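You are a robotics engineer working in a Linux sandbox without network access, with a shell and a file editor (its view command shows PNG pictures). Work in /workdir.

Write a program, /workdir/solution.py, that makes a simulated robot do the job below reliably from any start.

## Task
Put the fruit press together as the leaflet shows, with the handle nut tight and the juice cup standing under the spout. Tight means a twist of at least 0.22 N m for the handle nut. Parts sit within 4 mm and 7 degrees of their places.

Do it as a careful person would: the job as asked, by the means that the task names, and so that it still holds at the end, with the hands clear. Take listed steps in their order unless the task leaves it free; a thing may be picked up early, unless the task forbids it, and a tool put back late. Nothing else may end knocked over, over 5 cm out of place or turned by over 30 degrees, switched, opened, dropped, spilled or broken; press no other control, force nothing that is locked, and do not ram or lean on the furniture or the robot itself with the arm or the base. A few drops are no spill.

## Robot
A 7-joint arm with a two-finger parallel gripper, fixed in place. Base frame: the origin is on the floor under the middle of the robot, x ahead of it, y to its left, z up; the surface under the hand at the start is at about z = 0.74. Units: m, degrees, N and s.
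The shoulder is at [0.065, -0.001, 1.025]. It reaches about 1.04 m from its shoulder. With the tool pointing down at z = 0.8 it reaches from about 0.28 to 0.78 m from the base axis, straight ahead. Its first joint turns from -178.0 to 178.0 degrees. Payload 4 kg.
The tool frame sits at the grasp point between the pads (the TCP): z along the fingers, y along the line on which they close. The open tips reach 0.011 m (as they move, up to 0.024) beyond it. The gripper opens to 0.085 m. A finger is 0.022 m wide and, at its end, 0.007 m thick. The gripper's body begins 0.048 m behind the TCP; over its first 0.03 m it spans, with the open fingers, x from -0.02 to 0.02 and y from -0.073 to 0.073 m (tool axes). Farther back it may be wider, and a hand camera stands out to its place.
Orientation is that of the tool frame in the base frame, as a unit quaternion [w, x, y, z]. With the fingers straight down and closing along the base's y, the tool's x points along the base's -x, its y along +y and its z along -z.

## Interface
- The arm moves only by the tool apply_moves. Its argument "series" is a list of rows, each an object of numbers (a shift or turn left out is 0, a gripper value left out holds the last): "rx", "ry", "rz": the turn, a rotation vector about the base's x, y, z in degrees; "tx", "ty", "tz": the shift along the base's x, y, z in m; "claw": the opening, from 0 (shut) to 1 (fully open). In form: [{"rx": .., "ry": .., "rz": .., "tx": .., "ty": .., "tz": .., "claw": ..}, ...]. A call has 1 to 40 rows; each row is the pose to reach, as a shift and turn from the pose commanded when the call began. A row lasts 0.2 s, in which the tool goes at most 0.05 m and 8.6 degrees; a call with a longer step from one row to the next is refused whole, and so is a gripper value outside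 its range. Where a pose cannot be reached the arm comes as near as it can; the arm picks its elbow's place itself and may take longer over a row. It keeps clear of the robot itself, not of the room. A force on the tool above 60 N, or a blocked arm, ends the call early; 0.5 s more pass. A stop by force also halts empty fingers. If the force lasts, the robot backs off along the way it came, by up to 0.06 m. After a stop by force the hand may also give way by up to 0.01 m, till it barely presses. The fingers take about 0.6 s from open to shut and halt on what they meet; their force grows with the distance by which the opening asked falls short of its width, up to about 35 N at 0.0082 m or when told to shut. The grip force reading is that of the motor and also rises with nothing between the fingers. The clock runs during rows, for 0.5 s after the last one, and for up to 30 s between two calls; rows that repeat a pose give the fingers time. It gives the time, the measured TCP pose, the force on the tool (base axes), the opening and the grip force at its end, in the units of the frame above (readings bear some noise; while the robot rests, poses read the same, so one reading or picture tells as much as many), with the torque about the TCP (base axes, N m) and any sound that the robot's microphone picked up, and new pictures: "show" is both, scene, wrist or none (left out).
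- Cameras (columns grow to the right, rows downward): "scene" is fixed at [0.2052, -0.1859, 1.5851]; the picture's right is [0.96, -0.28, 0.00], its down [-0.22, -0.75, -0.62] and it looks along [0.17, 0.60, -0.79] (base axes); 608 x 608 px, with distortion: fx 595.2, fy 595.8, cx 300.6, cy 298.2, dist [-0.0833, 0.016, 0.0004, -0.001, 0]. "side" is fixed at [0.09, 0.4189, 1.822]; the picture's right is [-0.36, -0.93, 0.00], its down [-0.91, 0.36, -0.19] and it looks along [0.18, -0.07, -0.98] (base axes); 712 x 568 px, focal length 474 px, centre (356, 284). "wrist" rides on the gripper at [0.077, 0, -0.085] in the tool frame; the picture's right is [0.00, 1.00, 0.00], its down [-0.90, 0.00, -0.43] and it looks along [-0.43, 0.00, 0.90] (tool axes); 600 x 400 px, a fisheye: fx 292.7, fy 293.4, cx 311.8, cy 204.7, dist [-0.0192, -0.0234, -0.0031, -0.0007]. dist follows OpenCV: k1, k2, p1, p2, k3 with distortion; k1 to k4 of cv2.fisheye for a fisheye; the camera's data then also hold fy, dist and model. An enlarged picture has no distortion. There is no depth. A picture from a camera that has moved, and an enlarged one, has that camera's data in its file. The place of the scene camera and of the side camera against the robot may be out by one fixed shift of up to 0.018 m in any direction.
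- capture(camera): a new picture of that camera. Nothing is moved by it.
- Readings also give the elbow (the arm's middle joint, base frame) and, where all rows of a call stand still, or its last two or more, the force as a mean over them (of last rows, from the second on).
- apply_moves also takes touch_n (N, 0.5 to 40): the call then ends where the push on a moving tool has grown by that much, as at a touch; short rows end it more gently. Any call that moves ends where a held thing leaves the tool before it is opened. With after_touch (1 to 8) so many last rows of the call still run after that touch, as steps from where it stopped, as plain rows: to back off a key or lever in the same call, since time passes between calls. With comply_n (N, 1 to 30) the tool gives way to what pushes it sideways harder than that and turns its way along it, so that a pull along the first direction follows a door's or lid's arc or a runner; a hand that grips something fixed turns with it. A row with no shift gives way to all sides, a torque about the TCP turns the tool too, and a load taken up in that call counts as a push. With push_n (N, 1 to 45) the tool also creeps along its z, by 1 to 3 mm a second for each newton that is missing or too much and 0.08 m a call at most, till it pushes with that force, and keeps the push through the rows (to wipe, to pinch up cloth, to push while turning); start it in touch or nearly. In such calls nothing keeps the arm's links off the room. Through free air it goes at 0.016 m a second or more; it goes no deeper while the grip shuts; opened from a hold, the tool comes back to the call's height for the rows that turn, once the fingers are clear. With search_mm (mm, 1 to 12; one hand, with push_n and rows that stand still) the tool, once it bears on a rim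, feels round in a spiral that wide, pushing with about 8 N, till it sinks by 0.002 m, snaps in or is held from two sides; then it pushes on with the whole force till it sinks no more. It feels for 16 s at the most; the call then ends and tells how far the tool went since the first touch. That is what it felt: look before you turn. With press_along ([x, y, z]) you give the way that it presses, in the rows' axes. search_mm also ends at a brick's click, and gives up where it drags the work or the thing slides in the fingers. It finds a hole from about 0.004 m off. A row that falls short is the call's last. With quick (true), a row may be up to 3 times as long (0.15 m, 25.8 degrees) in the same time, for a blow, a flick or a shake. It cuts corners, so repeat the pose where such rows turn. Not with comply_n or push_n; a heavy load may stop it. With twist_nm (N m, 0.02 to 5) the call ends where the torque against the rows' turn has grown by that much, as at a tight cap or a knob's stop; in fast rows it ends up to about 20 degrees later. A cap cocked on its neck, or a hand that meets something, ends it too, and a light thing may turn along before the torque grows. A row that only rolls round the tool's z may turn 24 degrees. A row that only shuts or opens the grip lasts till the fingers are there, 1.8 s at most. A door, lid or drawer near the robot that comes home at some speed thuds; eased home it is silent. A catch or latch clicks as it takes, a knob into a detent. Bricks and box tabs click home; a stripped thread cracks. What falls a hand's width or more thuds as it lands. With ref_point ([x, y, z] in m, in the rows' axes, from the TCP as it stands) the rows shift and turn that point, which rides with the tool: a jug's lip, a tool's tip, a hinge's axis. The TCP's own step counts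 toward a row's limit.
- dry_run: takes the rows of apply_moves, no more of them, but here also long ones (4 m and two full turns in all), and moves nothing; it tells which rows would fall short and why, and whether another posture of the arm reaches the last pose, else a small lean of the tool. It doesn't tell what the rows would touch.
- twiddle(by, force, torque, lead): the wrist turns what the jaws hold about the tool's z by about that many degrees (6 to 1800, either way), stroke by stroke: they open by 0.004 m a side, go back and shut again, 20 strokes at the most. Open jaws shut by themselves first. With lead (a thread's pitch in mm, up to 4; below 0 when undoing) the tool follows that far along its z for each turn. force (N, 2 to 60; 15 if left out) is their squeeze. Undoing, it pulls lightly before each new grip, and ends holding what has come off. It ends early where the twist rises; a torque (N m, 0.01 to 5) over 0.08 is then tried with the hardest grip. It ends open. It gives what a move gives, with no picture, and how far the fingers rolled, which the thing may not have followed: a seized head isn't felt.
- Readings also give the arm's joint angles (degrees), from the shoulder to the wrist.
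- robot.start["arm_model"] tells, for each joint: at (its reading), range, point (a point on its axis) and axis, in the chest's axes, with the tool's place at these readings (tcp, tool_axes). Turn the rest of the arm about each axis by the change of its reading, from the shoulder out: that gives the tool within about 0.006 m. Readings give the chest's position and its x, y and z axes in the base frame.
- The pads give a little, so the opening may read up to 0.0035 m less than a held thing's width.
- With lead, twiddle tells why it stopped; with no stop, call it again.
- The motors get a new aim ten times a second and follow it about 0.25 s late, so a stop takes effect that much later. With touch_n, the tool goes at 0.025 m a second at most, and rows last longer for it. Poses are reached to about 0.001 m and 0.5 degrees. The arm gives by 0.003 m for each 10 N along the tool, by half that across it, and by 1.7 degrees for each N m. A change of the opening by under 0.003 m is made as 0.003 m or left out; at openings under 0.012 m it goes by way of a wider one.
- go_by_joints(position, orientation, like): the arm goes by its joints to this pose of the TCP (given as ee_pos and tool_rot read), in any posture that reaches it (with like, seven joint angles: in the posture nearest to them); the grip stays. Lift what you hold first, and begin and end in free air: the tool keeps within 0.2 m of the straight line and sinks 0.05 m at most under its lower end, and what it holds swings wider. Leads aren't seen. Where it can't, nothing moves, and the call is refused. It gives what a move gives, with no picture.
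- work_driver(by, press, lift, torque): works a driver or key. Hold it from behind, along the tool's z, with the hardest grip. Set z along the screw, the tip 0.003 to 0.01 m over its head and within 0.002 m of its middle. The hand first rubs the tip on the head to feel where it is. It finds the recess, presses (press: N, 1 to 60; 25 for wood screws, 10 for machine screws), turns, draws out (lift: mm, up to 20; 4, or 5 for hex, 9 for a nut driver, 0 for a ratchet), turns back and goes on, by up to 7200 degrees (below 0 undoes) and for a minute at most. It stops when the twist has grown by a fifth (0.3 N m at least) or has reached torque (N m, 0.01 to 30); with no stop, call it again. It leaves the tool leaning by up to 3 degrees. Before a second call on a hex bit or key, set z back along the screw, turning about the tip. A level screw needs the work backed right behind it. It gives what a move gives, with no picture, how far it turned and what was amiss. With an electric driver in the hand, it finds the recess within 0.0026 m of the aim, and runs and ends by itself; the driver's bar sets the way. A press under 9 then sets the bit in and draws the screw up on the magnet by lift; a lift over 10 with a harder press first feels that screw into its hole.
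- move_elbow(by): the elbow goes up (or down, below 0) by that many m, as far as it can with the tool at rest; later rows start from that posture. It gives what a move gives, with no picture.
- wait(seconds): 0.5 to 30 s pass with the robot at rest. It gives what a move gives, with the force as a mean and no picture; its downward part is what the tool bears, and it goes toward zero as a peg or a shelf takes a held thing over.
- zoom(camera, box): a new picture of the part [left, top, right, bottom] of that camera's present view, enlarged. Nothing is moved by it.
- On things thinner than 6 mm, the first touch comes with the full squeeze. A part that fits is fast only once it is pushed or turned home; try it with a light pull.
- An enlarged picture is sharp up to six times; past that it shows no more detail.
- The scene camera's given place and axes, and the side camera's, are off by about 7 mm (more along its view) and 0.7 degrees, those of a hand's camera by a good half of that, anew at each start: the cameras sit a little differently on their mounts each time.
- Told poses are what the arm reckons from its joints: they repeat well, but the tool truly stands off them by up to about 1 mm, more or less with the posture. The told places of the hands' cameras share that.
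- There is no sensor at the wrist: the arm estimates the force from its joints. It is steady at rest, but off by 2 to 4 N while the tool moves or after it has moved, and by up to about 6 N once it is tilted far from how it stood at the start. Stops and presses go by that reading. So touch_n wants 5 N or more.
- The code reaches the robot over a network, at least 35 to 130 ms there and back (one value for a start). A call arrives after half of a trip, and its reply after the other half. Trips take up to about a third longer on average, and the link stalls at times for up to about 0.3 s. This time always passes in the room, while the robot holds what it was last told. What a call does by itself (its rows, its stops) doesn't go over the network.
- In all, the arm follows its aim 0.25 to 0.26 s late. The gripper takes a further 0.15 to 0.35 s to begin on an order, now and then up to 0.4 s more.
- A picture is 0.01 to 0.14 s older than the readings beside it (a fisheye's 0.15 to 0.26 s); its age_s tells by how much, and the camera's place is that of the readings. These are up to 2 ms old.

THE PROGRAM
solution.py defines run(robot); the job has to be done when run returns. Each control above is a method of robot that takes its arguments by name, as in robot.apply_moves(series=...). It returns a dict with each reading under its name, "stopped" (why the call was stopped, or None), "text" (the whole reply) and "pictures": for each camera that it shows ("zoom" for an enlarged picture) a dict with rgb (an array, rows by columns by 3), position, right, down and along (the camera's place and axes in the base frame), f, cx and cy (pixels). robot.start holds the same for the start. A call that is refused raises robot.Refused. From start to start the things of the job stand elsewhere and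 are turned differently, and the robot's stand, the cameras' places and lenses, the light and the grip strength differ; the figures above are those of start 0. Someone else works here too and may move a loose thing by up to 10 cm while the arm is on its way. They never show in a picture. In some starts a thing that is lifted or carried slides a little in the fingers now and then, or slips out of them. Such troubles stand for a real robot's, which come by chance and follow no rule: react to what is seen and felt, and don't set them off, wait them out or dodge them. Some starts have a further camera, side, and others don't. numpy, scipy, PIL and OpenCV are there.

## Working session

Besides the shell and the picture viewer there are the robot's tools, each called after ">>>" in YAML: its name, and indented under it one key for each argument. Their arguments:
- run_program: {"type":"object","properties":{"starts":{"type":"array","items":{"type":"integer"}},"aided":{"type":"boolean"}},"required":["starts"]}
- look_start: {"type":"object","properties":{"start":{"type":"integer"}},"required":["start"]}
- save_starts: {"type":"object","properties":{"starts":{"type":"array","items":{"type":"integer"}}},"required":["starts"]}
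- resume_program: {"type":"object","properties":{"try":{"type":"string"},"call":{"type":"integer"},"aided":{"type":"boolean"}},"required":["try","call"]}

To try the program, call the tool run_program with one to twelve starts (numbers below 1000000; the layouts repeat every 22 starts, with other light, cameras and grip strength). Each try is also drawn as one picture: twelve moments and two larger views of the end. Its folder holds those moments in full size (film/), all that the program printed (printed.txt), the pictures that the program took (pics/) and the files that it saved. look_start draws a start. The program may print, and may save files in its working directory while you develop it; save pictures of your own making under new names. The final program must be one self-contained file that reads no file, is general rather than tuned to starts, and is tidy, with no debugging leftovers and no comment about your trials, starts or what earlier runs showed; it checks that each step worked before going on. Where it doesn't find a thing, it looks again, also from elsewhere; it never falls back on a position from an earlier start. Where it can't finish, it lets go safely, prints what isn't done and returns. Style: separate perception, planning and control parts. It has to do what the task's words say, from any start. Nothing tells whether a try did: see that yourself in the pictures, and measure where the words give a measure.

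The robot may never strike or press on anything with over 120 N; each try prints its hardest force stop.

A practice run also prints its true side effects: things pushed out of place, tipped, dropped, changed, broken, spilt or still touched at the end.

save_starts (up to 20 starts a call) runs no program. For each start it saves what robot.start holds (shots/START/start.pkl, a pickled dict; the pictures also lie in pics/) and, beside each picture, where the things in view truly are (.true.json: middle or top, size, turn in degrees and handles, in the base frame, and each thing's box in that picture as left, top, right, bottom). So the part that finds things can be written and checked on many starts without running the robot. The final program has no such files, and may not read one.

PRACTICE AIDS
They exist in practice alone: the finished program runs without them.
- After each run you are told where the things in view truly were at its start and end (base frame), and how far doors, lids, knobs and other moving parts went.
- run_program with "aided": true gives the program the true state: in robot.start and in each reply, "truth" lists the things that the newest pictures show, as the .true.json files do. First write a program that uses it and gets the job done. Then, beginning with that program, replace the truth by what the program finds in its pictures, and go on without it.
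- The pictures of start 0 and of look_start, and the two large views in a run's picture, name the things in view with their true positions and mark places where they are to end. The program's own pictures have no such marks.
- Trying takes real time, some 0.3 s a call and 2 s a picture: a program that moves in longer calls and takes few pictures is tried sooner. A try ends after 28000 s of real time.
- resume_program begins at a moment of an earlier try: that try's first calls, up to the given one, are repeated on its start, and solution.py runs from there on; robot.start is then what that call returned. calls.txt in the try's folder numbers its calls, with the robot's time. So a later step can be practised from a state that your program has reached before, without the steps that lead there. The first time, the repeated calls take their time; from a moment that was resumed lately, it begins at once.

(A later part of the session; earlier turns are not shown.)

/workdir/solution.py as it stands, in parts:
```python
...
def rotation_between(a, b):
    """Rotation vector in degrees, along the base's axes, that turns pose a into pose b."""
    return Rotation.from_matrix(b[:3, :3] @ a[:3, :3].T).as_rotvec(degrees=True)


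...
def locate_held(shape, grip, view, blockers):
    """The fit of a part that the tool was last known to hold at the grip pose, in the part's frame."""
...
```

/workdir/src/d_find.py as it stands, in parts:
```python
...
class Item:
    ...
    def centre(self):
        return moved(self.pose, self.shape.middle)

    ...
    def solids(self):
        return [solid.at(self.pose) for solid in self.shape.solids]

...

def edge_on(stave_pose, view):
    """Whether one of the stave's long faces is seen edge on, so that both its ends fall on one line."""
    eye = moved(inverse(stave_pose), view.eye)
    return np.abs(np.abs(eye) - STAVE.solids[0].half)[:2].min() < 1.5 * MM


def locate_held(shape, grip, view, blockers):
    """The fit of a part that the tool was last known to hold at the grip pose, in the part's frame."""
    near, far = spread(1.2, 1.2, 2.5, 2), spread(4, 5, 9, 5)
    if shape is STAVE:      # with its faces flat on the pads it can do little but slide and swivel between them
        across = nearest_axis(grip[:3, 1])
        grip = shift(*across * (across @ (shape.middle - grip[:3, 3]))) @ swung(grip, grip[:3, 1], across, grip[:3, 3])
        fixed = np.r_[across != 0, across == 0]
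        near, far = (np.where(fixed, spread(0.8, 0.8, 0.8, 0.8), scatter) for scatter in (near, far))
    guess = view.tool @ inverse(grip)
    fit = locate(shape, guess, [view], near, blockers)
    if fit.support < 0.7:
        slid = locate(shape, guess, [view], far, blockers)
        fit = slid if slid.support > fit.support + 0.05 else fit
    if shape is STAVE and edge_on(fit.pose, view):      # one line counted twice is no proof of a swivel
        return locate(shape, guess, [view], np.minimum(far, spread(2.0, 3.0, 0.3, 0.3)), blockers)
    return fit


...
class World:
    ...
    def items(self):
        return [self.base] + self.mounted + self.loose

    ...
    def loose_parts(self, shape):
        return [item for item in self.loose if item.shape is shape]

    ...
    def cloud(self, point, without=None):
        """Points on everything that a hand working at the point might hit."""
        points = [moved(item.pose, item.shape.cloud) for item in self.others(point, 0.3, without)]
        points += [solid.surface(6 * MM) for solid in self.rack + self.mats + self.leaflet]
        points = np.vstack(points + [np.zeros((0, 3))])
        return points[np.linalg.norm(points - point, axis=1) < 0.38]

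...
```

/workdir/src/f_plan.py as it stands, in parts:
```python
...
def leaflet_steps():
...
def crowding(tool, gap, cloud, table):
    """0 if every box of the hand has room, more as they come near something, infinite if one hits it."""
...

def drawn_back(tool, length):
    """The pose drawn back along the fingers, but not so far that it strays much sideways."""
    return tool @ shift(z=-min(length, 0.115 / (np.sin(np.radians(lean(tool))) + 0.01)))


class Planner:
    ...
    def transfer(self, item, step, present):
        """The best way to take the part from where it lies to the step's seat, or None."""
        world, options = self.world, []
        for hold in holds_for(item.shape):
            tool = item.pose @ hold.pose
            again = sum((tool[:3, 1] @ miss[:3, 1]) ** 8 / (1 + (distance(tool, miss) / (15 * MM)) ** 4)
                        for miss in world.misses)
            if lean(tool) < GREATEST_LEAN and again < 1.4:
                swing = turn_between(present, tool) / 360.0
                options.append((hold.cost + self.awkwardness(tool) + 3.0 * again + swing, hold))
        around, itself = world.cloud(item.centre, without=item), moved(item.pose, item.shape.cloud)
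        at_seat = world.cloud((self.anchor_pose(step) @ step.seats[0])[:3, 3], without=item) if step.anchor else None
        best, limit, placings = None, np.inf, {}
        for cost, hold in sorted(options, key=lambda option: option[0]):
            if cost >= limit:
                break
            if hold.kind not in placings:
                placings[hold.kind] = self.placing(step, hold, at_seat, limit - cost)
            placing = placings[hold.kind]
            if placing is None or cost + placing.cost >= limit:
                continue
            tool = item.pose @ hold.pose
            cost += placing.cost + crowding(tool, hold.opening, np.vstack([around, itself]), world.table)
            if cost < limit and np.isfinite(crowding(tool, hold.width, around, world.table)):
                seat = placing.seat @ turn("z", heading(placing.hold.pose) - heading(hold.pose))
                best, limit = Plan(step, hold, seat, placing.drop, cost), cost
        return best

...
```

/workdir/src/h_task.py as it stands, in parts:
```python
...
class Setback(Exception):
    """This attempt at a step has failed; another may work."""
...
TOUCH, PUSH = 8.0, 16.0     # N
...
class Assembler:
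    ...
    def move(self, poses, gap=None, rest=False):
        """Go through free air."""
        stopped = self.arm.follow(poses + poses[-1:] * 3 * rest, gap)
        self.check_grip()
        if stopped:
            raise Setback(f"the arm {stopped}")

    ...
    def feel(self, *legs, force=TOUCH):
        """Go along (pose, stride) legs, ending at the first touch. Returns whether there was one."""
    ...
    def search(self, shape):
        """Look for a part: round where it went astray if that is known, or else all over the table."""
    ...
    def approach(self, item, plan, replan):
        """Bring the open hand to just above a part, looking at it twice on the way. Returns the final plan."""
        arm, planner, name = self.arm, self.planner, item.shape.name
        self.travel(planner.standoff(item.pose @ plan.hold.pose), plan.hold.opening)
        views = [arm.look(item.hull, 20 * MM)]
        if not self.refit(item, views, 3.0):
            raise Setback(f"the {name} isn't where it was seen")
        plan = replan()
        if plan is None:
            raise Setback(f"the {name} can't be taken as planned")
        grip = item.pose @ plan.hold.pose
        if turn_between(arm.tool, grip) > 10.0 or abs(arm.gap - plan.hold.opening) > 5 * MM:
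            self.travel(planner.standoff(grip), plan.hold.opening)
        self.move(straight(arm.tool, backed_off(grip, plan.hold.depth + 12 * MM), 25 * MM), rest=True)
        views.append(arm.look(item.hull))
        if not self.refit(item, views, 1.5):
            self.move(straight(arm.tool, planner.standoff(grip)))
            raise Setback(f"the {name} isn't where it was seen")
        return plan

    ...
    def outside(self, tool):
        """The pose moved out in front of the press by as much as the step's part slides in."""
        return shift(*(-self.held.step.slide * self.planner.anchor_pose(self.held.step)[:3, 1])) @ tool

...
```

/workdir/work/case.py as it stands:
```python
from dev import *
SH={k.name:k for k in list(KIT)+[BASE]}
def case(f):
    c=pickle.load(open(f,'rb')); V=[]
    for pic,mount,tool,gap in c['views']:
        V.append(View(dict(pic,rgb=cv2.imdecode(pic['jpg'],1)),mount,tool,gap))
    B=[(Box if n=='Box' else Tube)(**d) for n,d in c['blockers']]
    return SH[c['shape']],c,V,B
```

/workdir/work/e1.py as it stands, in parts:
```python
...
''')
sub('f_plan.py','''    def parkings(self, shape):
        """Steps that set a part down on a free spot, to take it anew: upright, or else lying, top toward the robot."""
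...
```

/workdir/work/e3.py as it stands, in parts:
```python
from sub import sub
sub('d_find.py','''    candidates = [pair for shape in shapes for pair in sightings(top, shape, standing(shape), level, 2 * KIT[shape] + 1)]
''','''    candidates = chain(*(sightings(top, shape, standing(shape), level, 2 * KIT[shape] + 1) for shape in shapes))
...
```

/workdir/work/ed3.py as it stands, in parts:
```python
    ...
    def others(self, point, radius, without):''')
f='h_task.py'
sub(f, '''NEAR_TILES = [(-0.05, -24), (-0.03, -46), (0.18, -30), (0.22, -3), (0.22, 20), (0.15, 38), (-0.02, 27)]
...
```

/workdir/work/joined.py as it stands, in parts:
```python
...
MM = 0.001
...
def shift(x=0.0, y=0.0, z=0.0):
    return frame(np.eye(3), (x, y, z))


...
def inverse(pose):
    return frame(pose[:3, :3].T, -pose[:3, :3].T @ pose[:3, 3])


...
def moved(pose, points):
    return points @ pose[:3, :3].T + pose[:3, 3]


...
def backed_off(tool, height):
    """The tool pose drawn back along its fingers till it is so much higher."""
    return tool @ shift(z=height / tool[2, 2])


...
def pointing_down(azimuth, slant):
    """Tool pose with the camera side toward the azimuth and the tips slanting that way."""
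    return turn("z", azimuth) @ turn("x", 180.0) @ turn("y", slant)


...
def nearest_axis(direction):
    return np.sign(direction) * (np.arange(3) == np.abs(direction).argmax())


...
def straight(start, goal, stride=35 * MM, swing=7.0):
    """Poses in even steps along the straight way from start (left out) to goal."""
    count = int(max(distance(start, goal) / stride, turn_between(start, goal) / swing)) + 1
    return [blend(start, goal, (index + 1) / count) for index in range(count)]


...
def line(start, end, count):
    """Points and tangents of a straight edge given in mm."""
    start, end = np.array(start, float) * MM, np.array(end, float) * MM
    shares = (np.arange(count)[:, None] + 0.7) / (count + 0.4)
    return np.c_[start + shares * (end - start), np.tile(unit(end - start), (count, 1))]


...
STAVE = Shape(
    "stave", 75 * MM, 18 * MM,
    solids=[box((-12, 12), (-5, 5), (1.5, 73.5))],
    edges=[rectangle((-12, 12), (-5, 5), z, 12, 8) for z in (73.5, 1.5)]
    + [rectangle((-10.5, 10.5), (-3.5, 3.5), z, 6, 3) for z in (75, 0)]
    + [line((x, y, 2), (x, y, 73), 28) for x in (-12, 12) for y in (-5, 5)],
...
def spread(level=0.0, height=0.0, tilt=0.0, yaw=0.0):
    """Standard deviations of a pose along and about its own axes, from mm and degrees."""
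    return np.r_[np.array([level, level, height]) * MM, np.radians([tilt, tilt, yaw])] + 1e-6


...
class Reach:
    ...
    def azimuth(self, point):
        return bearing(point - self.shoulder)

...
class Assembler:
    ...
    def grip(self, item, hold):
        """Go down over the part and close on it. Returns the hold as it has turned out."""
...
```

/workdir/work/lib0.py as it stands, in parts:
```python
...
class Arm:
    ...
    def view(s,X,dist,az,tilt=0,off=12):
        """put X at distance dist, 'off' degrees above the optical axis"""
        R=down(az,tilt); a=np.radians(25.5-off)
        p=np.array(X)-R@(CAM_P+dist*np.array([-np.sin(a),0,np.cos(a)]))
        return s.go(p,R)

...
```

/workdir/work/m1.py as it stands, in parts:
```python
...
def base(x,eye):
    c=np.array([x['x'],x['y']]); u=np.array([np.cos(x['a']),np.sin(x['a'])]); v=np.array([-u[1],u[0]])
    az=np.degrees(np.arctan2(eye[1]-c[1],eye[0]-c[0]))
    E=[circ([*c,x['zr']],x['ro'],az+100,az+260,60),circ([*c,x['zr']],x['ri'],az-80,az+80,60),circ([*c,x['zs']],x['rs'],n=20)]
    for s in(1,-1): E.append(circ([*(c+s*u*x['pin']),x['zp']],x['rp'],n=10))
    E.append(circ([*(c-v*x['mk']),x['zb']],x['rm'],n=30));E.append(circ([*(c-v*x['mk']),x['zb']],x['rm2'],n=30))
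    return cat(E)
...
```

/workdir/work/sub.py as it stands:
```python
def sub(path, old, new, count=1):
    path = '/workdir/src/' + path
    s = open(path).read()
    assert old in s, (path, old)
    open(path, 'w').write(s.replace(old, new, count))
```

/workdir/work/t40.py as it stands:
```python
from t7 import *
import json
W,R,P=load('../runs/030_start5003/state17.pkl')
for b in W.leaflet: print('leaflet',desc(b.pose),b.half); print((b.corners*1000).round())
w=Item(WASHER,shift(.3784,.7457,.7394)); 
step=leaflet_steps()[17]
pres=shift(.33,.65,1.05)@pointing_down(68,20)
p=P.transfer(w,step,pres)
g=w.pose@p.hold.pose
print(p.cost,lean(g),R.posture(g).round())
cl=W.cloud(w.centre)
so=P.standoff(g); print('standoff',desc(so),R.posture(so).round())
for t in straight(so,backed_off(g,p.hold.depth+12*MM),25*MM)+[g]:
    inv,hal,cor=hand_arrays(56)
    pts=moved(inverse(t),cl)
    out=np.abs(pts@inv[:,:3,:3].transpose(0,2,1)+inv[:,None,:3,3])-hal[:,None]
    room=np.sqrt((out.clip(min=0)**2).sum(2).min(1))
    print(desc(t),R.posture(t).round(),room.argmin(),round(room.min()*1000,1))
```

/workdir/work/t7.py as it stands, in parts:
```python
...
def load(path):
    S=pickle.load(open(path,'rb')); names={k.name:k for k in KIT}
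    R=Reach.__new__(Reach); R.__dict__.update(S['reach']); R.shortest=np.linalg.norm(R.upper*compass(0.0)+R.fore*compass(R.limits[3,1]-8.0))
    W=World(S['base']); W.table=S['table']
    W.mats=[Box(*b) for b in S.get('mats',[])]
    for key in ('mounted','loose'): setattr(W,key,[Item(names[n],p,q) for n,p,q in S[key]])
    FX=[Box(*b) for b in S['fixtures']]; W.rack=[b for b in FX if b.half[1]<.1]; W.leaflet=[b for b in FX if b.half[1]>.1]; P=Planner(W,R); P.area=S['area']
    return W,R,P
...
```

```bash
cd /workdir/work; python3 - <<'E'
from sub import sub
sub('d_find.py','''def edge_on(stave_pose, view):
    """Whether one of the stave's long faces is seen edge on, so that both its ends fall on one line."""
    eye = moved(inverse(stave_pose), view.eye)
    return np.abs(np.abs(eye) - STAVE.solids[0].half)[:2].min() < 1.5 * MM
''','''def edge_on(stave_pose, across, view):
    """Whether a free long face of a stave held across that axis is seen edge on, with both its ends on one line."""
    beside = np.abs(moved(inverse(stave_pose), view.eye)) - STAVE.solids[0].half
    return ((np.abs(beside) < 1.5 * MM) & (across == 0))[:2].any()
''')
sub('d_find.py','''    near, far = spread(1.2, 1.2, 2.5, 2), spread(4, 5, 9, 5)
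    if shape is STAVE:      # with its faces flat on the pads it can do little but slide and swivel between them
        across = nearest_axis(grip[:3, 1])
''','''    near, far, across = spread(1.2, 1.2, 2.5, 2), spread(4, 5, 9, 5), nearest_axis(grip[:3, 1])
    if shape is STAVE:      # with its faces flat on the pads it can do little but slide and swivel between them
''')
sub('d_find.py','''edge_on(fit.pose, view):      # one''','''edge_on(fit.pose, across, view):      # one''')
sub('f_plan.py','''def drawn_back(tool, length):''','''def crowding_on_the_way(tool, gap, cloud, table):
    """The worst crowding on the way down to the pose along the fingers, and straight up from it."""
    return max(crowding(back(tool, height), gap, cloud, table)
               for height in np.arange(0.03, 0.2, 0.03) for back in (backed_off, raised))


def drawn_back(tool, length):''')
sub('f_plan.py','''            if cost < limit and np.isfinite(crowding(tool, hold.width, around, world.table)):
''','''            cost += crowding_on_the_way(tool, hold.opening, tall, world.table) if cost < limit else 0.0
            if cost < limit and np.isfinite(crowding(tool, hold.width, around, world.table)):
''')
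sub('f_plan.py','''        at_seat = world.cloud(''','''        tall = around[around[:, 2] > world.table + 0.1]
        at_seat = world.cloud(''')
E
cat > t43.py <<'E'
# compare plans with and without the path check over recorded states
from t7 import *
import S as M
real=M.crowding_on_the_way
L=leaflet_steps(); n=0
for run in sys.argv[1:]:
  for k in range(20):
    try: W,R,P=load(f'../runs/{run}/state{k}.pkl')
    except Exception as e: continue
    step=L[k]; items=sorted(W.loose_parts(step.shape),key=P.lateness)
    if not items: continue
    pres=shift(*W.base.centre[:2],1.05)@pointing_down(R.azimuth(W.base.centre),20); out=[]
    for f in (lambda *a:0.0,real):
        M.crowding_on_the_way=f; t=time.time(); p=P.transfer(items[0],step,pres); out.append((p,time.time()-t))
    (a,ta),(b,tb)=out; n+=1
    if (a is None)!=(b is None) or a and abs(a.cost-b.cost)>1e-6: print(run,k,step.shape.name,a and round(a.cost,2),b and round(b.cost,2),f'{ta:.1f} {tb:.1f}')
print(n)
E
python3 t40.py | tail -13; python3 t43.py 030_start5003 030_start127 030_start110 030_start7771 | tail -20
```

```text
4.276186767609289 35.000000000163666 [ 79.  78.   0.  29.  36.  61. -78.]
standoff [263.8 715.0 994.0] yaw 15.0 tilt 145.0 [ 87.  58.   0.  33.  34.  80. -76.]
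[273.5 717.6 973.0] yaw 15.0 tilt 145.0 [ 86.  59.   0.  35.  34.  77. -76.] 0 125.8
[283.2 720.2 951.9] yaw 15.0 tilt 145.0 [ 86.  60.   0.  36.  34.  74. -77.] 0 108.4
[292.9 722.8 930.8] yaw 15.0 tilt 145.0 [ 85.  61.   0.  37.  34.  72. -78.] 0 91.4
[302.6 725.4 909.8] yaw 15.0 tilt 145.0 [ 84.  63.   0.  37.  35.  70. -78.] 0 75.3
[312.3 728.0 888.7] yaw 15.0 tilt 145.0 [ 83.  64.   0.  38.  35.  68. -79.] 0 60.8
[322.0 730.6 867.6] yaw 15.0 tilt 145.0 [ 82.  66.   0.  37.  35.  66. -79.] 0 49.2
[331.7 733.2 846.5] yaw 15.0 tilt 145.0 [ 82.  68.   0.  37.  36.  65. -79.] 2 40.4
[341.4 735.8 825.5] yaw 15.0 tilt 145.0 [ 81.  70.   0.  36.  36.  63. -80.] 4 34.3
[351.1 738.4 804.4] yaw 15.0 tilt 145.0 [ 80.  73.   0.  34.  36.  62. -79.] 8 24.2
[360.8 741.0 783.3] yaw 15.0 tilt 145.0 [ 79.  75.   0.  32.  36.  61. -79.] 8 19.1
[373.0 744.3 765.3] yaw 15.0 tilt 145.0 [ 79.  78.   0.  29.  36.  61. -78.] 8 15.3
80
```

```bash
cd /workdir/work; python3 - <<'E'
from sub import sub
sub('h_task.py','''        self.move(straight(arm.tool, backed_off(grip, plan.hold.depth + 12 * MM), 25 * MM), rest=True)
''','''        hover = backed_off(grip, plan.hold.depth + 12 * MM)
        if planner.outside(item.centre) < 0.0:
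            self.move(straight(arm.tool, hover, 25 * MM), rest=True)
        elif self.feel((hover, 5 * MM), force=PUSH):    # what stands round the mats is less well known
            raise Setback(f"the hand met something on the way down to the {name}")
''')
E
python3 - <<'E'
import glob,re
for f in sorted(glob.glob('../runs/0[23]*/log.txt')):
    L=open(f).read().splitlines()
    for i,l in enumerate(L):
        m=re.search(r'the ([\w ]+) slipped out',l)
        if m and ' X ' in l:
            res='?'
            for k in L[i+1:i+80]:
                c=re.search(r'confirm True .* -> (.*)',k)
                if c: res=c[1]; break
            print(f.split('/')[2],m[1],res)
E
cat ../src/d_g_fallen.py
```

```text
021_start24 stave ?
021_start24 stave ?
021_start24 stave ?
021_start25 stave ?
021_start25 pressing plate ?
021_start25 spacer block ?
024_start52 drain disc ?
024_start52 stave ?
024_start59 washer ?
025_start62 socket ring ?
025_start62 drain disc ?
025_start62 drain disc ?
025_start62 stave ?
025_start62 stave ?
025_start62 stave ?
025_start62 stave ?
025_start62 stave ?
025_start62 stave ?
025_start62 stave ?
025_start62 stave ?
025_start62 top hoop ?
025_start62 pressing plate ?
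025_start62 spacer block ?
025_start62 spacer block ?
025_start62 spacer block ?
025_start62 washer ?
025_start62 handle nut ?
025_start62 juice cup ?
025_start63 socket ring ?
025_start63 drain disc ?
025_start63 stave ?
025_start63 stave ?
025_start63 stave ?
025_start63 stave ?
025_start63 stave ?
025_start63 stave ?
025_start63 stave ?
025_start63 top hoop ?
025_start63 pressing plate ?
025_start63 spacer block ?
025_start63 spacer block ?
025_start63 washer ?
025_start63 handle nut ?
025_start63 juice cup ?
027_start66 socket ring [151.2 789.6 749.5] y121.2 t0.4 q1.04
027_start66 drain disc [137.9 517.9 748.6] y-127.9 t0.5 q0.96
027_start66 drain disc [137.6 517.0 748.8] y-160.8 t0.5 q0.96
027_start66 stave [411.5 296.3 748.6] y134.9 t0.9 q0.92
027_start66 stave [371.6 330.1 751.7] y134.1 t92.5 q0.58
027_start66 stave [410.3 205.7 749.2] y-44.0 t5.9 q0.69
027_start66 stave [481.0 266.2 754.4] y161.1 t90.4 q0.93
027_start66 stave [527.9 179.5 748.6] y134.9 t0.8 q0.97
027_start66 stave [527.3 179.2 748.8] y135.0 t1.0 q0.93
027_start66 stave [479.3 134.5 752.2] y134.6 t19.5 q0.94
027_start66 stave [632.6 333.7 749.0] y134.3 t87.3 q0.66
027_start66 stave [567.3 140.0 749.5] y135.7 t0.4 q0.89
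027_start66 stave ?
027_start66 top hoop [96.5 626.3 748.2] y4.3 t1.1 q1.03
027_start66 pressing plate [82.3 517.7 762.6] y-41.3 t3.7 q0.65
027_start66 spacer block [486.2 362.6 747.6] y-150.3 t0.3 q1.05
027_start66 spacer block [542.9 295.0 747.8] y1.4 t0.4 q1.04
027_start66 washer [248.1 698.5 746.3] y-143.9 t1.7 q1.00
027_start66 handle nut [524.3 420.9 746.7] y130.4 t0.8 q0.81
027_start66 juice cup [676.6 288.7 749.2] y-40.5 t0.2 q1.15
027_start69 socket ring [319.9 526.8 790.1] y-102.8 t49.7 q0.93
027_start69 drain disc [326.7 465.1 754.4] y-3.3 t0.6 q0.84
027_start69 stave [449.7 531.1 819.5] y154.2 t0.2 q1.03
027_start69 stave [501.5 224.4 750.0] y-132.7 t87.5 q0.84
027_start69 stave [508.4 232.5 749.0] y-136.5 t87.0 q0.85
027_start69 stave [549.7 282.5 748.5] y-8.8 t0.2 q1.05
027_start69 stave [693.2 260.9 757.6] y-144.0 t93.5 q0.83
027_start69 stave [533.2 340.6 759.9] y-112.8 t90.2 q0.99
027_start69 stave [598.6 180.4 748.1] y136.7 t0.4 q0.94
027_start69 stave [556.9 132.0 755.8] y-44.9 t27.7 q0.96
027_start69 stave [668.7 146.0 753.5] y133.5 t89.6 q0.99
027_start69 stave [531.6 174.7 751.9] y136.1 t66.9 q0.95
027_start69 top hoop [67.3 684.0 748.4] y4.7 t0.4 q1.00
027_start69 pressing plate ?
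027_start69 spacer block ?
027_start69 washer [346.9 628.9 746.6] y-29.8 t4.0 q0.96
027_start69 handle nut ?
027_start69 juice cup ?
027_start73 socket ring [246.2 598.1 786.1] y144.7 t29.2 q1.03
027_start73 drain disc ?
027_start73 stave [410.0 576.6 813.8] y153.3 t0.1 q0.92
027_start73 stave ?
027_start73 stave [498.2 293.2 756.6] y-137.8 t88.7 q0.82
027_start73 stave [520.3 364.8 757.5] y-160.5 t91.5 q0.89
027_start73 stave [395.6 417.8 746.9] y-45.5 t70.1 q0.59
027_start73 stave [574.6 381.2 778.8] y89.5 t108.8 q0.89
027_start73 stave [663.9 136.2 755.0] y-131.6 t90.5 q0.99
027_start73 stave [726.1 163.8 745.8] y163.3 t90.4 q0.67
027_start73 stave [587.7 474.0 753.9] y103.4 t88.6 q0.94
027_start73 stave ?
027_start73 top hoop [81.5 722.5 747.8] y3.0 t0.6 q1.00
027_start73 pressing plate ?
027_start73 spacer block [562.7 338.1 747.5] y78.7 t0.3 q0.99
027_start73 washer [383.0 754.6 746.7] y-0.2 t0.7 q0.92
027_start73 handle nut [660.9 436.5 746.8] y-75.6 t1.4 q0.74
027_start73 juice cup [686.6 680.5 768.6] y-32.1 t68.7 q0.59
027_start76 socket ring [209.8 598.1 765.8] y119.5 t15.2 q1.06
027_start76 drain disc [78.3 441.0 749.4] y18.7 t0.4 q0.97
027_start76 stave [318.5 186.7 756.0] y161.5 t95.7 q0.84
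027_start76 stave [450.1 188.5 749.6] y-45.3 t1.1 q0.94
027_start76 stave [403.9 295.0 749.3] y132.8 t93.9 q0.69
027_start76 stave [118.3 500.9 754.7] y-176.5 t89.2 q1.04
027_start76 stave [106.3 391.3 756.3] y176.9 t91.3 q0.94
027_start76 stave [296.0 330.9 833.7] y80.8 t94.6 q0.77
027_start76 stave [246.1 492.9 749.4] y135.8 t89.4 q0.71
027_start76 stave [108.1 399.1 755.4] y177.4 t91.3 q0.98
027_start76 stave [46.7 476.3 757.2] y-178.0 t91.8 q0.87
027_start76 stave [71.7 447.1 755.4] y175.2 t90.8 q0.98
027_start76 top hoop [8.9 653.5 748.6] y-2.2 t0.8 q1.02
027_start76 pressing plate [198.2 333.7 754.3] y168.4 t0.4 q0.91
027_start76 spacer block [485.2 305.7 747.6] y4.7 t0.2 q1.06
027_start80 socket ring [715.4 596.3 846.0] y-83.0 t83.2 q0.56
027_start80 drain disc ?
027_start80 stave [377.2 589.9 812.6] y152.0 t0.6 q0.97
027_start80 stave [545.8 467.1 758.2] y-129.0 t92.0 q1.01
027_start80 stave [320.0 643.5 774.9] y135.0 t99.8 q0.56
027_start80 stave [310.4 391.8 756.8] y134.9 t96.6 q0.58
027_start80 stave [476.1 349.4 749.4] y173.3 t0.3 q0.68
027_start80 stave [475.1 406.9 758.1] y113.9 t91.3 q0.93
027_start80 stave [563.3 213.6 755.2] y134.8 t24.0 q0.97
027_start80 stave [465.2 111.4 757.1] y134.6 t80.6 q0.98
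027_start80 stave [139.9 598.7 756.5] y153.9 t80.0 q0.81
027_start80 stave [473.5 369.6 749.5] y147.9 t0.2 q1.06
027_start80 top hoop [8.6 773.7 748.0] y5.4 t1.0 q0.99
027_start80 pressing plate [340.1 521.1 893.1] y11.8 t0.2 q1.00
027_start80 spacer block [350.3 554.0 858.8] y-128.7 t54.0 q0.83
027_start80 spacer block [90.5 608.0 747.2] y25.1 t0.7 q1.00
027_start80 spacer block [578.5 291.6 748.1] y-101.5 t1.4 q0.98
027_start80 washer ?
027_start80 handle nut ?
027_start80 juice cup [676.7 305.8 773.6] y-113.5 t88.6 q0.77
027_start83 socket ring ?
027_start83 drain disc ?
027_start83 stave [545.6 532.7 841.6] y-63.9 t106.7 q1.05
027_start83 stave ?
027_start83 stave [629.6 243.8 759.8] y93.9 t88.7 q0.94
027_start83 stave [580.1 374.9 756.0] y-177.8 t85.2 q0.77
027_start83 stave [308.9 713.9 757.6] y-102.0 t94.4 q0.87
027_start83 stave [470.1 326.5 760.0] y-126.8 t89.7 q0.74
027_start83 stave [668.3 177.2 752.8] y136.6 t19.9 q0.99
027_start83 stave [635.5 119.7 750.6] y-42.9 t9.5 q0.57
027_start83 stave [662.8 207.3 753.8] y110.1 t88.7 q1.00
027_start83 stave [685.4 185.3 777.4] y143.6 t98.9 q0.71
027_start83 top hoop [175.6 642.0 748.0] y3.0 t0.4 q0.96
027_start83 pressing plate [374.3 354.5 748.2] y-17.9 t12.9 q0.86
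027_start83 spacer block [413.0 682.3 739.7] y4.0 t11.1 q0.55
027_start83 spacer block [251.5 521.0 747.6] y150.8 t0.7 q1.02
027_start83 washer [414.3 632.2 746.3] y6.0 t3.9 q0.96
027_start83 handle nut [649.1 406.5 747.1] y20.3 t0.7 q0.75
027_start83 juice cup [665.7 314.7 749.1] y38.0 t0.3 q1.14
028_start103 stave [517.2 308.7 766.6] y-17.4 t95.8 q0.70
028_start103 stave [348.6 367.4 822.2] y-91.3 t85.5 q0.57
028_start106 stave [209.2 294.2 753.3] y137.0 t90.3 q0.58
028_start89 pressing plate [192.3 680.4 747.9] y-1.7 t0.4 q1.01
028_start94 stave [473.8 278.9 748.4] y113.9 t0.2 q0.88
028_start96 socket ring [157.9 781.9 748.4] y123.8 t0.4 q1.01
028_start96 drain disc [224.6 451.5 753.4] y18.6 t5.7 q0.94
029_start103 washer [359.8 822.4 739.8] y-11.4 t0.6 q0.82
030_start117 spacer block [673.4 270.3 747.8] y-166.6 t0.3 q1.05
030_start117 spacer block [526.2 433.9 747.5] y8.1 t0.2 q1.01
030_start12355 socket ring [120.0 856.0 748.9] y144.5 t0.2 q1.05
030_start12355 pressing plate [198.6 669.6 747.7] y2.6 t0.4 q0.99


# ======================================================================================
# Perception: parts that have fallen, in whatever pose
# ======================================================================================

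def spaced(rows, count):
    return rows[np.linspace(0, len(rows) - 1, count).astype(int)]


class Aspects:
    """What shows of a part from each of many directions: points on its edges and on its faces."""

    def __init__(self, shape, count=300):
        heights, angles = np.linspace(-0.997, 0.997, count), 137.508 * np.arange(count)
        self.ways = np.array([np.sqrt(1 - z * z) * compass(angle) + z * UP for z, angle in zip(heights, angles)])
        edges, faces = [], []
        for way in self.ways:
            eye = shape.middle + 0.4 * way
            outline = shape.outline(eye)
            hidden = np.any([solid.cuts(outline[:, :3], eye, -0.4 * MM) for solid in shape.solids], axis=0)
            edges.append(spaced(outline[~hidden], 56))
            near_first = shape.cloud[np.argsort(-shape.cloud @ way)]
            cells = np.round(moved(inverse(tilt_to(-way)), near_first)[:, :2] / (4.5 * MM))
            faces.append(spaced(near_first[np.unique(cells, axis=0, return_index=True)[1]], 40))
        self.edges, self.faces = np.array(edges), shape.middle + 0.92 * (np.array(faces) - shape.middle)
        corners = shape.hull[ConvexHull(shape.hull).simplices]
        self.facets = np.cross(corners[:, 1] - corners[:, 0], corners[:, 2] - corners[:, 0]) / 2


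aspects_of = lru_cache(maxsize=None)(Aspects)


def likeness(tint, lab):
    """How plainly each pixel has the tint, in light or in shade: from -1 to 1, and 0 if that tells nothing."""
    light, a, b = cv2.split(lab)
    margins = {"warm": [b - 1, 0.8 * b + 4 - a, a + 0.2 * light + 2], "grey": [4 - b, 8 - a, a + 0.1 * light]}
    return (np.min(margins.get(tint, [0 * light]), axis=0) / 4).clip(-1, 1)


class Backdrop:
    """A view together with what is known to be in it, so that anything else of a tint stands out."""

    def __init__(self, view, world, tint):
        self.view, self.pixel = view, view.pixel_size(view.on_level(view.size / 2, world.table))
        self.depth = np.full(view.lab.shape[:2], 9.0, np.float32)
        unlike = np.zeros(view.lab.shape[:2], np.uint8)     # where nothing of that tint is to be expected
        for mat in world.mats:
            self.fill(unlike, mat, 1)
        clouds = [(moved(item.pose, item.shape.cloud), item.shape.tint != tint) for item in world.mounted + world.loose]
        clouds += [(solid.surface(4 * MM), True) for solid in world.rack]
        clouds += [(moved(world.base.pose, BASE.cloud[BASE.cloud[:, 2] > BOARD_TOP + MM]), True)]   # not its board
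        points = np.vstack([np.c_[cloud, np.full(len(cloud), differs)] for cloud, differs in clouds])
        points = points[view.contains(view.project(points[:, :3]), -9)]
        dots = np.c_[view.project(points[:, :3]), np.linalg.norm(points[:, :3] - view.eye, axis=1), points[:, 3]]
        for x, y, depth, differs in dots[np.argsort(-dots[:, 2])].tolist():
            for image, value in ((self.depth, depth), (unlike, differs)):
                cv2.circle(image, (round(x), round(y)), round(2.9 * MM * view.focal / depth), value, -1)
        for solid in [*view.hand, *world.leaflet]:
            self.fill(self.depth, solid, 0.0)
        unlike = cv2.erode(unlike, np.ones((2 * round(3.5 * MM / self.pixel) + 1,) * 2, np.uint8))
        stray = np.minimum(likeness(tint, view.lab), unlike)
        self.stray = lru_cache(maxsize=None)(lambda blur: cv2.GaussianBlur(stray, (0, 0), blur / 2))

    def fill(self, image, solid, value):
        pixels = self.view.project(solid.corners).clip(-9999, 9999).astype(np.int32)
        cv2.fillConvexPoly(image, cv2.convexHull(pixels), value)

    def in_sight(self, points):
        """The points' pixels, and which of them nothing known hides."""
        pixels = self.view.project(points).clip(-9, 9999)
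        known = self.view.sample(self.depth, pixels, cv2.INTER_NEAREST)
        return pixels, np.linalg.norm(points - self.view.eye, axis=-1) < known + 4 * MM

    def evidence(self, shape, poses, blur):
        """For each pose, about how many square mm speak for it: its tint where none is known, and edges."""
        aspects, turns, origins = aspects_of(shape), poses[:, :3, :3].transpose(0, 2, 1), poses[:, None, :3, 3]
        ways = unit(((self.view.eye - origins) @ poses[:, :3, :3])[:, 0] - shape.middle)
        index, area = (ways @ aspects.ways.T).argmax(1), np.abs(ways @ aspects.facets.T).sum(1) / 2 / MM ** 2
        blur = 1.5 * 2 ** int(np.clip(round(np.log2(blur / self.pixel / 1.5)), 0, 3))
        edges = np.concatenate([aspects.edges[index, :, :3] @ turns + origins, aspects.edges[index, :, 3:] @ turns], 2)
        pixels, shown = self.in_sight(edges[..., :3])
        x, y = np.moveaxis(self.view.edge_normals(edges)[1], -1, 0)
        cos, sin = np.moveaxis(self.view.sample(self.view.edge_field(blur), pixels), -1, 0)
        outline = (shown * ((cos * (x * x - y * y) + sin * 2 * x * y).clip(max=1.0) - 0.3)).mean(1)
        pixels, shown = self.in_sight(aspects.faces[index] @ turns + origins)
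        return 25 * np.sqrt(area) * outline + area * (shown * self.view.sample(self.stray(blur), pixels)).mean(1)

    def guesses(self, shape, table, random, count=5000):
        """Random poses that lie across stray patches of the tint; half of them stand upright."""
        rows, columns = np.nonzero(self.stray(6.0) > 0.5)
        if not len(rows):
            return np.zeros((0, 4, 4))
        picks, heights = random.integers(len(rows), size=count), table + 0.008 + 0.15 * random.random(count) ** 2
        quaternions = random.normal(size=(count, 4))
        quaternions[::2, :2] = 0.0
        middles = [self.view.on_level(np.r_[columns[k], rows[k]], z) for k, z in zip(picks, heights)]
        return many_poses(Rotation.from_quat(quaternions).as_matrix(), np.array(middles), shape.middle)


def many_poses(rotations, places, point):
    """The poses with these rotations that bring the point to these places."""
    poses = np.tile(np.eye(4), (len(rotations), 1, 1))
    poses[:, :3, :3], poses[:, :3, 3] = rotations, places - rotations @ point
    return poses


def outline_guesses(view, shape, world):
    """Poses in which the part's outline fits the view, when it stands, lies or leans on the table or the press."""
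    if shape is STAVE:
        slopes = [(turn("y", 90.0) @ turn("z", roll), np.arange(0.0, 180.0, 7.5)) for roll in (0.0, 90.0)]
    else:
        slopes = [(turn("y", slope), np.arange(0.0, 360.0, 30.0)) for slope in (20.0, 45.0, 90.0)]
    turns = [standing(shape)] + [[turn("z", yaw) @ slope for yaw in yaws] for slope, yaws in slopes]
    table, press = TopView.whole(view, world.table + 0.02), TopView(view, world.base.centre, BASE.radius)
    floors = [(table, 4 * MM), (table, 20 * MM)]
    if view.contains(view.project(world.base.centre), -100):
        floors += [(press, level) for level in (76 * MM, 92 * MM, 120 * MM, 150 * MM)]
    return [item.pose for (top, level), alike in product(floors, turns)
            for _, item in sightings(top, shape, alike, world.table + level, 5 + KIT[shape])]


def evolve(shape, poses, backdrops, world, random):
    """Improve the poses by ever smaller random changes. Returns the best distinct ones, the very best first."""
    def judged(trials, blur):
        depth = world.table - (trials[:, 2, :3] @ spaced(shape.hull, 40).T).min(1) - trials[:, 2, 3]
        scores = np.mean([backdrop.evidence(shape, trials, blur) for backdrop in backdrops], axis=0)
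        return scores - 1e5 * depth.clip(min=0.0) - 1e4 * (trials[:, 2, 2] < -0.35)      # sunk or upside down

    def distinct(trials, scores, count):
        marks = (trials[:, :3, :3] @ np.array([shape.middle, UP * 0.02]).T).transpose(0, 2, 1)
        marks = np.c_[marks[:, 0] + trials[:, :3, 3], (marks[:, 1, :, None] * marks[:, 1, None]).reshape(-1, 9) / 0.02]
        spots = backdrops[-1].view.project(marks[:, :3]) * backdrops[-1].pixel
        order, chosen, crowd = np.argsort(-scores), [], np.zeros(len(trials))
        while len(order) and len(chosen) < count:
            chosen.append(order[0])
            crowd += np.linalg.norm(spots - spots[order[0]], axis=1) < 55 * MM
            differing = np.linalg.norm(marks[order] - marks[order[0]], axis=1) > 9 * MM
            order = order[differing & (crowd[order] < count / 5)]
        return trials[chosen], scores[chosen]

    scores = judged(poses, 3 * MM)
    for count, stride in ((90, 5.0), (70, 4.0), (50, 3.0), (36, 2.0), (24, 1.4), (20, 1.0), (15, 0.7), (15, 0.5)):
        poses, scores = distinct(poses, scores, count)
        for _ in range(3):
            trials = np.repeat(poses, 2400 // len(poses), axis=0)
            changes = random.normal(size=(len(trials), 6)) * spread(1, 1, 3, 3)
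            changes *= stride * random.random((len(trials), 1))
            changes[::2400 // len(poses)] = 0.0
            turns = Rotation.from_rotvec(changes[:, 3:]).as_matrix() @ trials[:, :3, :3]
            middles = trials[:, :3, :3] @ shape.middle + trials[:, :3, 3]
            trials = many_poses(turns, middles + changes[:, :3], shape.middle)
            table = judged(trials, 0.7 * stride * MM).reshape(len(poses), -1)
            poses, scores = trials.reshape(len(poses), -1, 4, 4)[np.arange(len(poses)), table.argmax(1)], table.max(1)
    return distinct(poses, scores, 10)


def detect_fallen(views, shape, world):
    """Where the views may show a part that has fallen, in any pose and also on the press; the likeliest first."""
    random, backdrops = np.random.default_rng(len(world.misses)), [Backdrop(view, world, shape.tint) for view in views]
    poses = [pose for pose in outline_guesses(views[-1], shape, world) if world.has_room_for(Item(shape, pose), 5 * MM)]
    poses = np.concatenate([np.reshape(poses, (-1, 4, 4)), backdrops[-1].guesses(shape, world.table, random)])
    found = []
    for pose, score in zip(*evolve(shape, poses, backdrops, world, random)) if len(poses) else ():
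        item = Item(shape, best_yaw(shape, pose, views[-1])[0] if shape is RING else pose)
        if world.has_room_for(item, 5 * MM) and not any(item.overlaps(other) for other in found):
            guesses = [item.pose, item.end_for_end] if shape is CUP and tilt(pose) > 70.0 else [item.pose]
            fit = max((locate(shape, guess, views, spread(1.5, 1.5, 3, 3), world.blockers(item.centre), tries=2)
                       for guess in guesses), key=lambda fit: fit.support)
            item = Item(shape, fit.pose, judge(shape, fit, views[-1]) + min(score / 5000, 0.2))
            printed = any(solid.cuts(item.centre[None], views[-1].eye, 0.0) for solid in world.leaflet)
            if item.quality > 0.4 and world.has_room_for(item, 4 * MM) and world.bears(item) and not printed:
                found.append(item)
    return found


def apart_in(view, items):
    """The items without those that the view shows in the same place as an earlier one."""
    kept = []
    for item in items:
        if all(angle_between(item.centre - view.eye, other.centre - view.eye) > 4.0 for other in kept):
            kept.append(item)
    return kept
```

```bash
cd /workdir/work; cat > t44.py <<'E'
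from case import *
for name in ['030_start127/cases/v038','030_start127/cases/v074','030_start127/cases/v089','030_start127/cases/v104','030_start127/cases/v053','027_start73/cases/v446','025_start62/cases/v070','028_start106/cases/v066']:
    sh,c,V,B=case(f'../runs/{name}_held_stave.pkl'); v=V[-1]; fit=locate_held(sh,inverse(c['guess'])@v.tool,v,B)
    r=lambda T:(v.tool[:3,:3].T@rotation_between(c['guess'],T)).round(1)
    print(name,'old',r(c['fit']),'new',r(fit.pose),f's{fit.support:.2f} n{fit.seen}')
E
python3 t44.py; cd ..; awk 'length>120' src/[a-h]*.py; cat build.sh; cp -r src src_bak7; ./build.sh final; wc solution.py; head -30 solution.py; python3 -c "import solution; print(solution.run)"; grep -n -i -E "open\(|pickle|debug|start ?[0-9]|trial |run [0-9]" solution.py
```

```text
030_start127/cases/v038 old [-0.5 -4.7 -0.2] new [-0.2  0.1  0. ] s0.79 n44.0
030_start127/cases/v074 old [-0.4 -5.  -0.1] new [-0.3 -0.1  0.1] s0.81 n45.0
030_start127/cases/v089 old [-0.  -5.  -0.2] new [ 0.1 -0.  -0. ] s0.82 n45.0
030_start127/cases/v104 old [-0.2 -5.1 -0.4] new [-0.7 -0.  -0.5] s0.77 n44.0
030_start127/cases/v053 old [-0.1 -0.   0.1] new [-0.3 -0.  -0.1] s0.79 n45.0
027_start73/cases/v446 old [-0.1  2.8  0.3] new [-0.2 -0.   0. ] s0.84 n43.0
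025_start62/cases/v070 old [ -2.5 -11.7  -0.3] new [ -2.5 -11.6  -0.2] s0.83 n72.0
028_start106/cases/v066 old [-0. -0. -2.] new [-0. -0. -2.] s0.83 n97.0
#!/bin/bash
# build.sh [final | resume-state-file]
cd /workdir
if [ "$1" = final ]; then cat src/[a-y]_*.py > solution.py
else cat src/[a-z]_*.py > solution.py
  [ -n "$1" ] && sed -i "s#^RESUME = None#RESUME = '$1'#" solution.py
fi
python3 -m py_compile solution.py && wc -l solution.py
2266 solution.py
  2266  13746 114231 solution.py
"""Assemble the fruit press with one arm and a parallel gripper.

The file has five parts: geometry, models of the parts and of the hand, perception,
planning, and control. Lengths are in metres and angles in degrees; poses are 4 x 4
matrices in the robot's base frame unless their name says otherwise.
"""
from contextlib import suppress
from dataclasses import dataclass, field, replace
from functools import cached_property, lru_cache
from itertools import chain, compress, product

import cv2
import numpy as np
from scipy.spatial import ConvexHull
from scipy.spatial.distance import cdist
from scipy.spatial.transform import Rotation

MM = 0.001
UP = np.array([0.0, 0.0, 1.0])


# ======================================================================================
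# Geometry
# ======================================================================================

def frame(rotation, position):
    pose = np.eye(4)
    pose[:3, :3], pose[:3, 3] = rotation, position
    return pose

<function run at 0x7f17397fae80>
```

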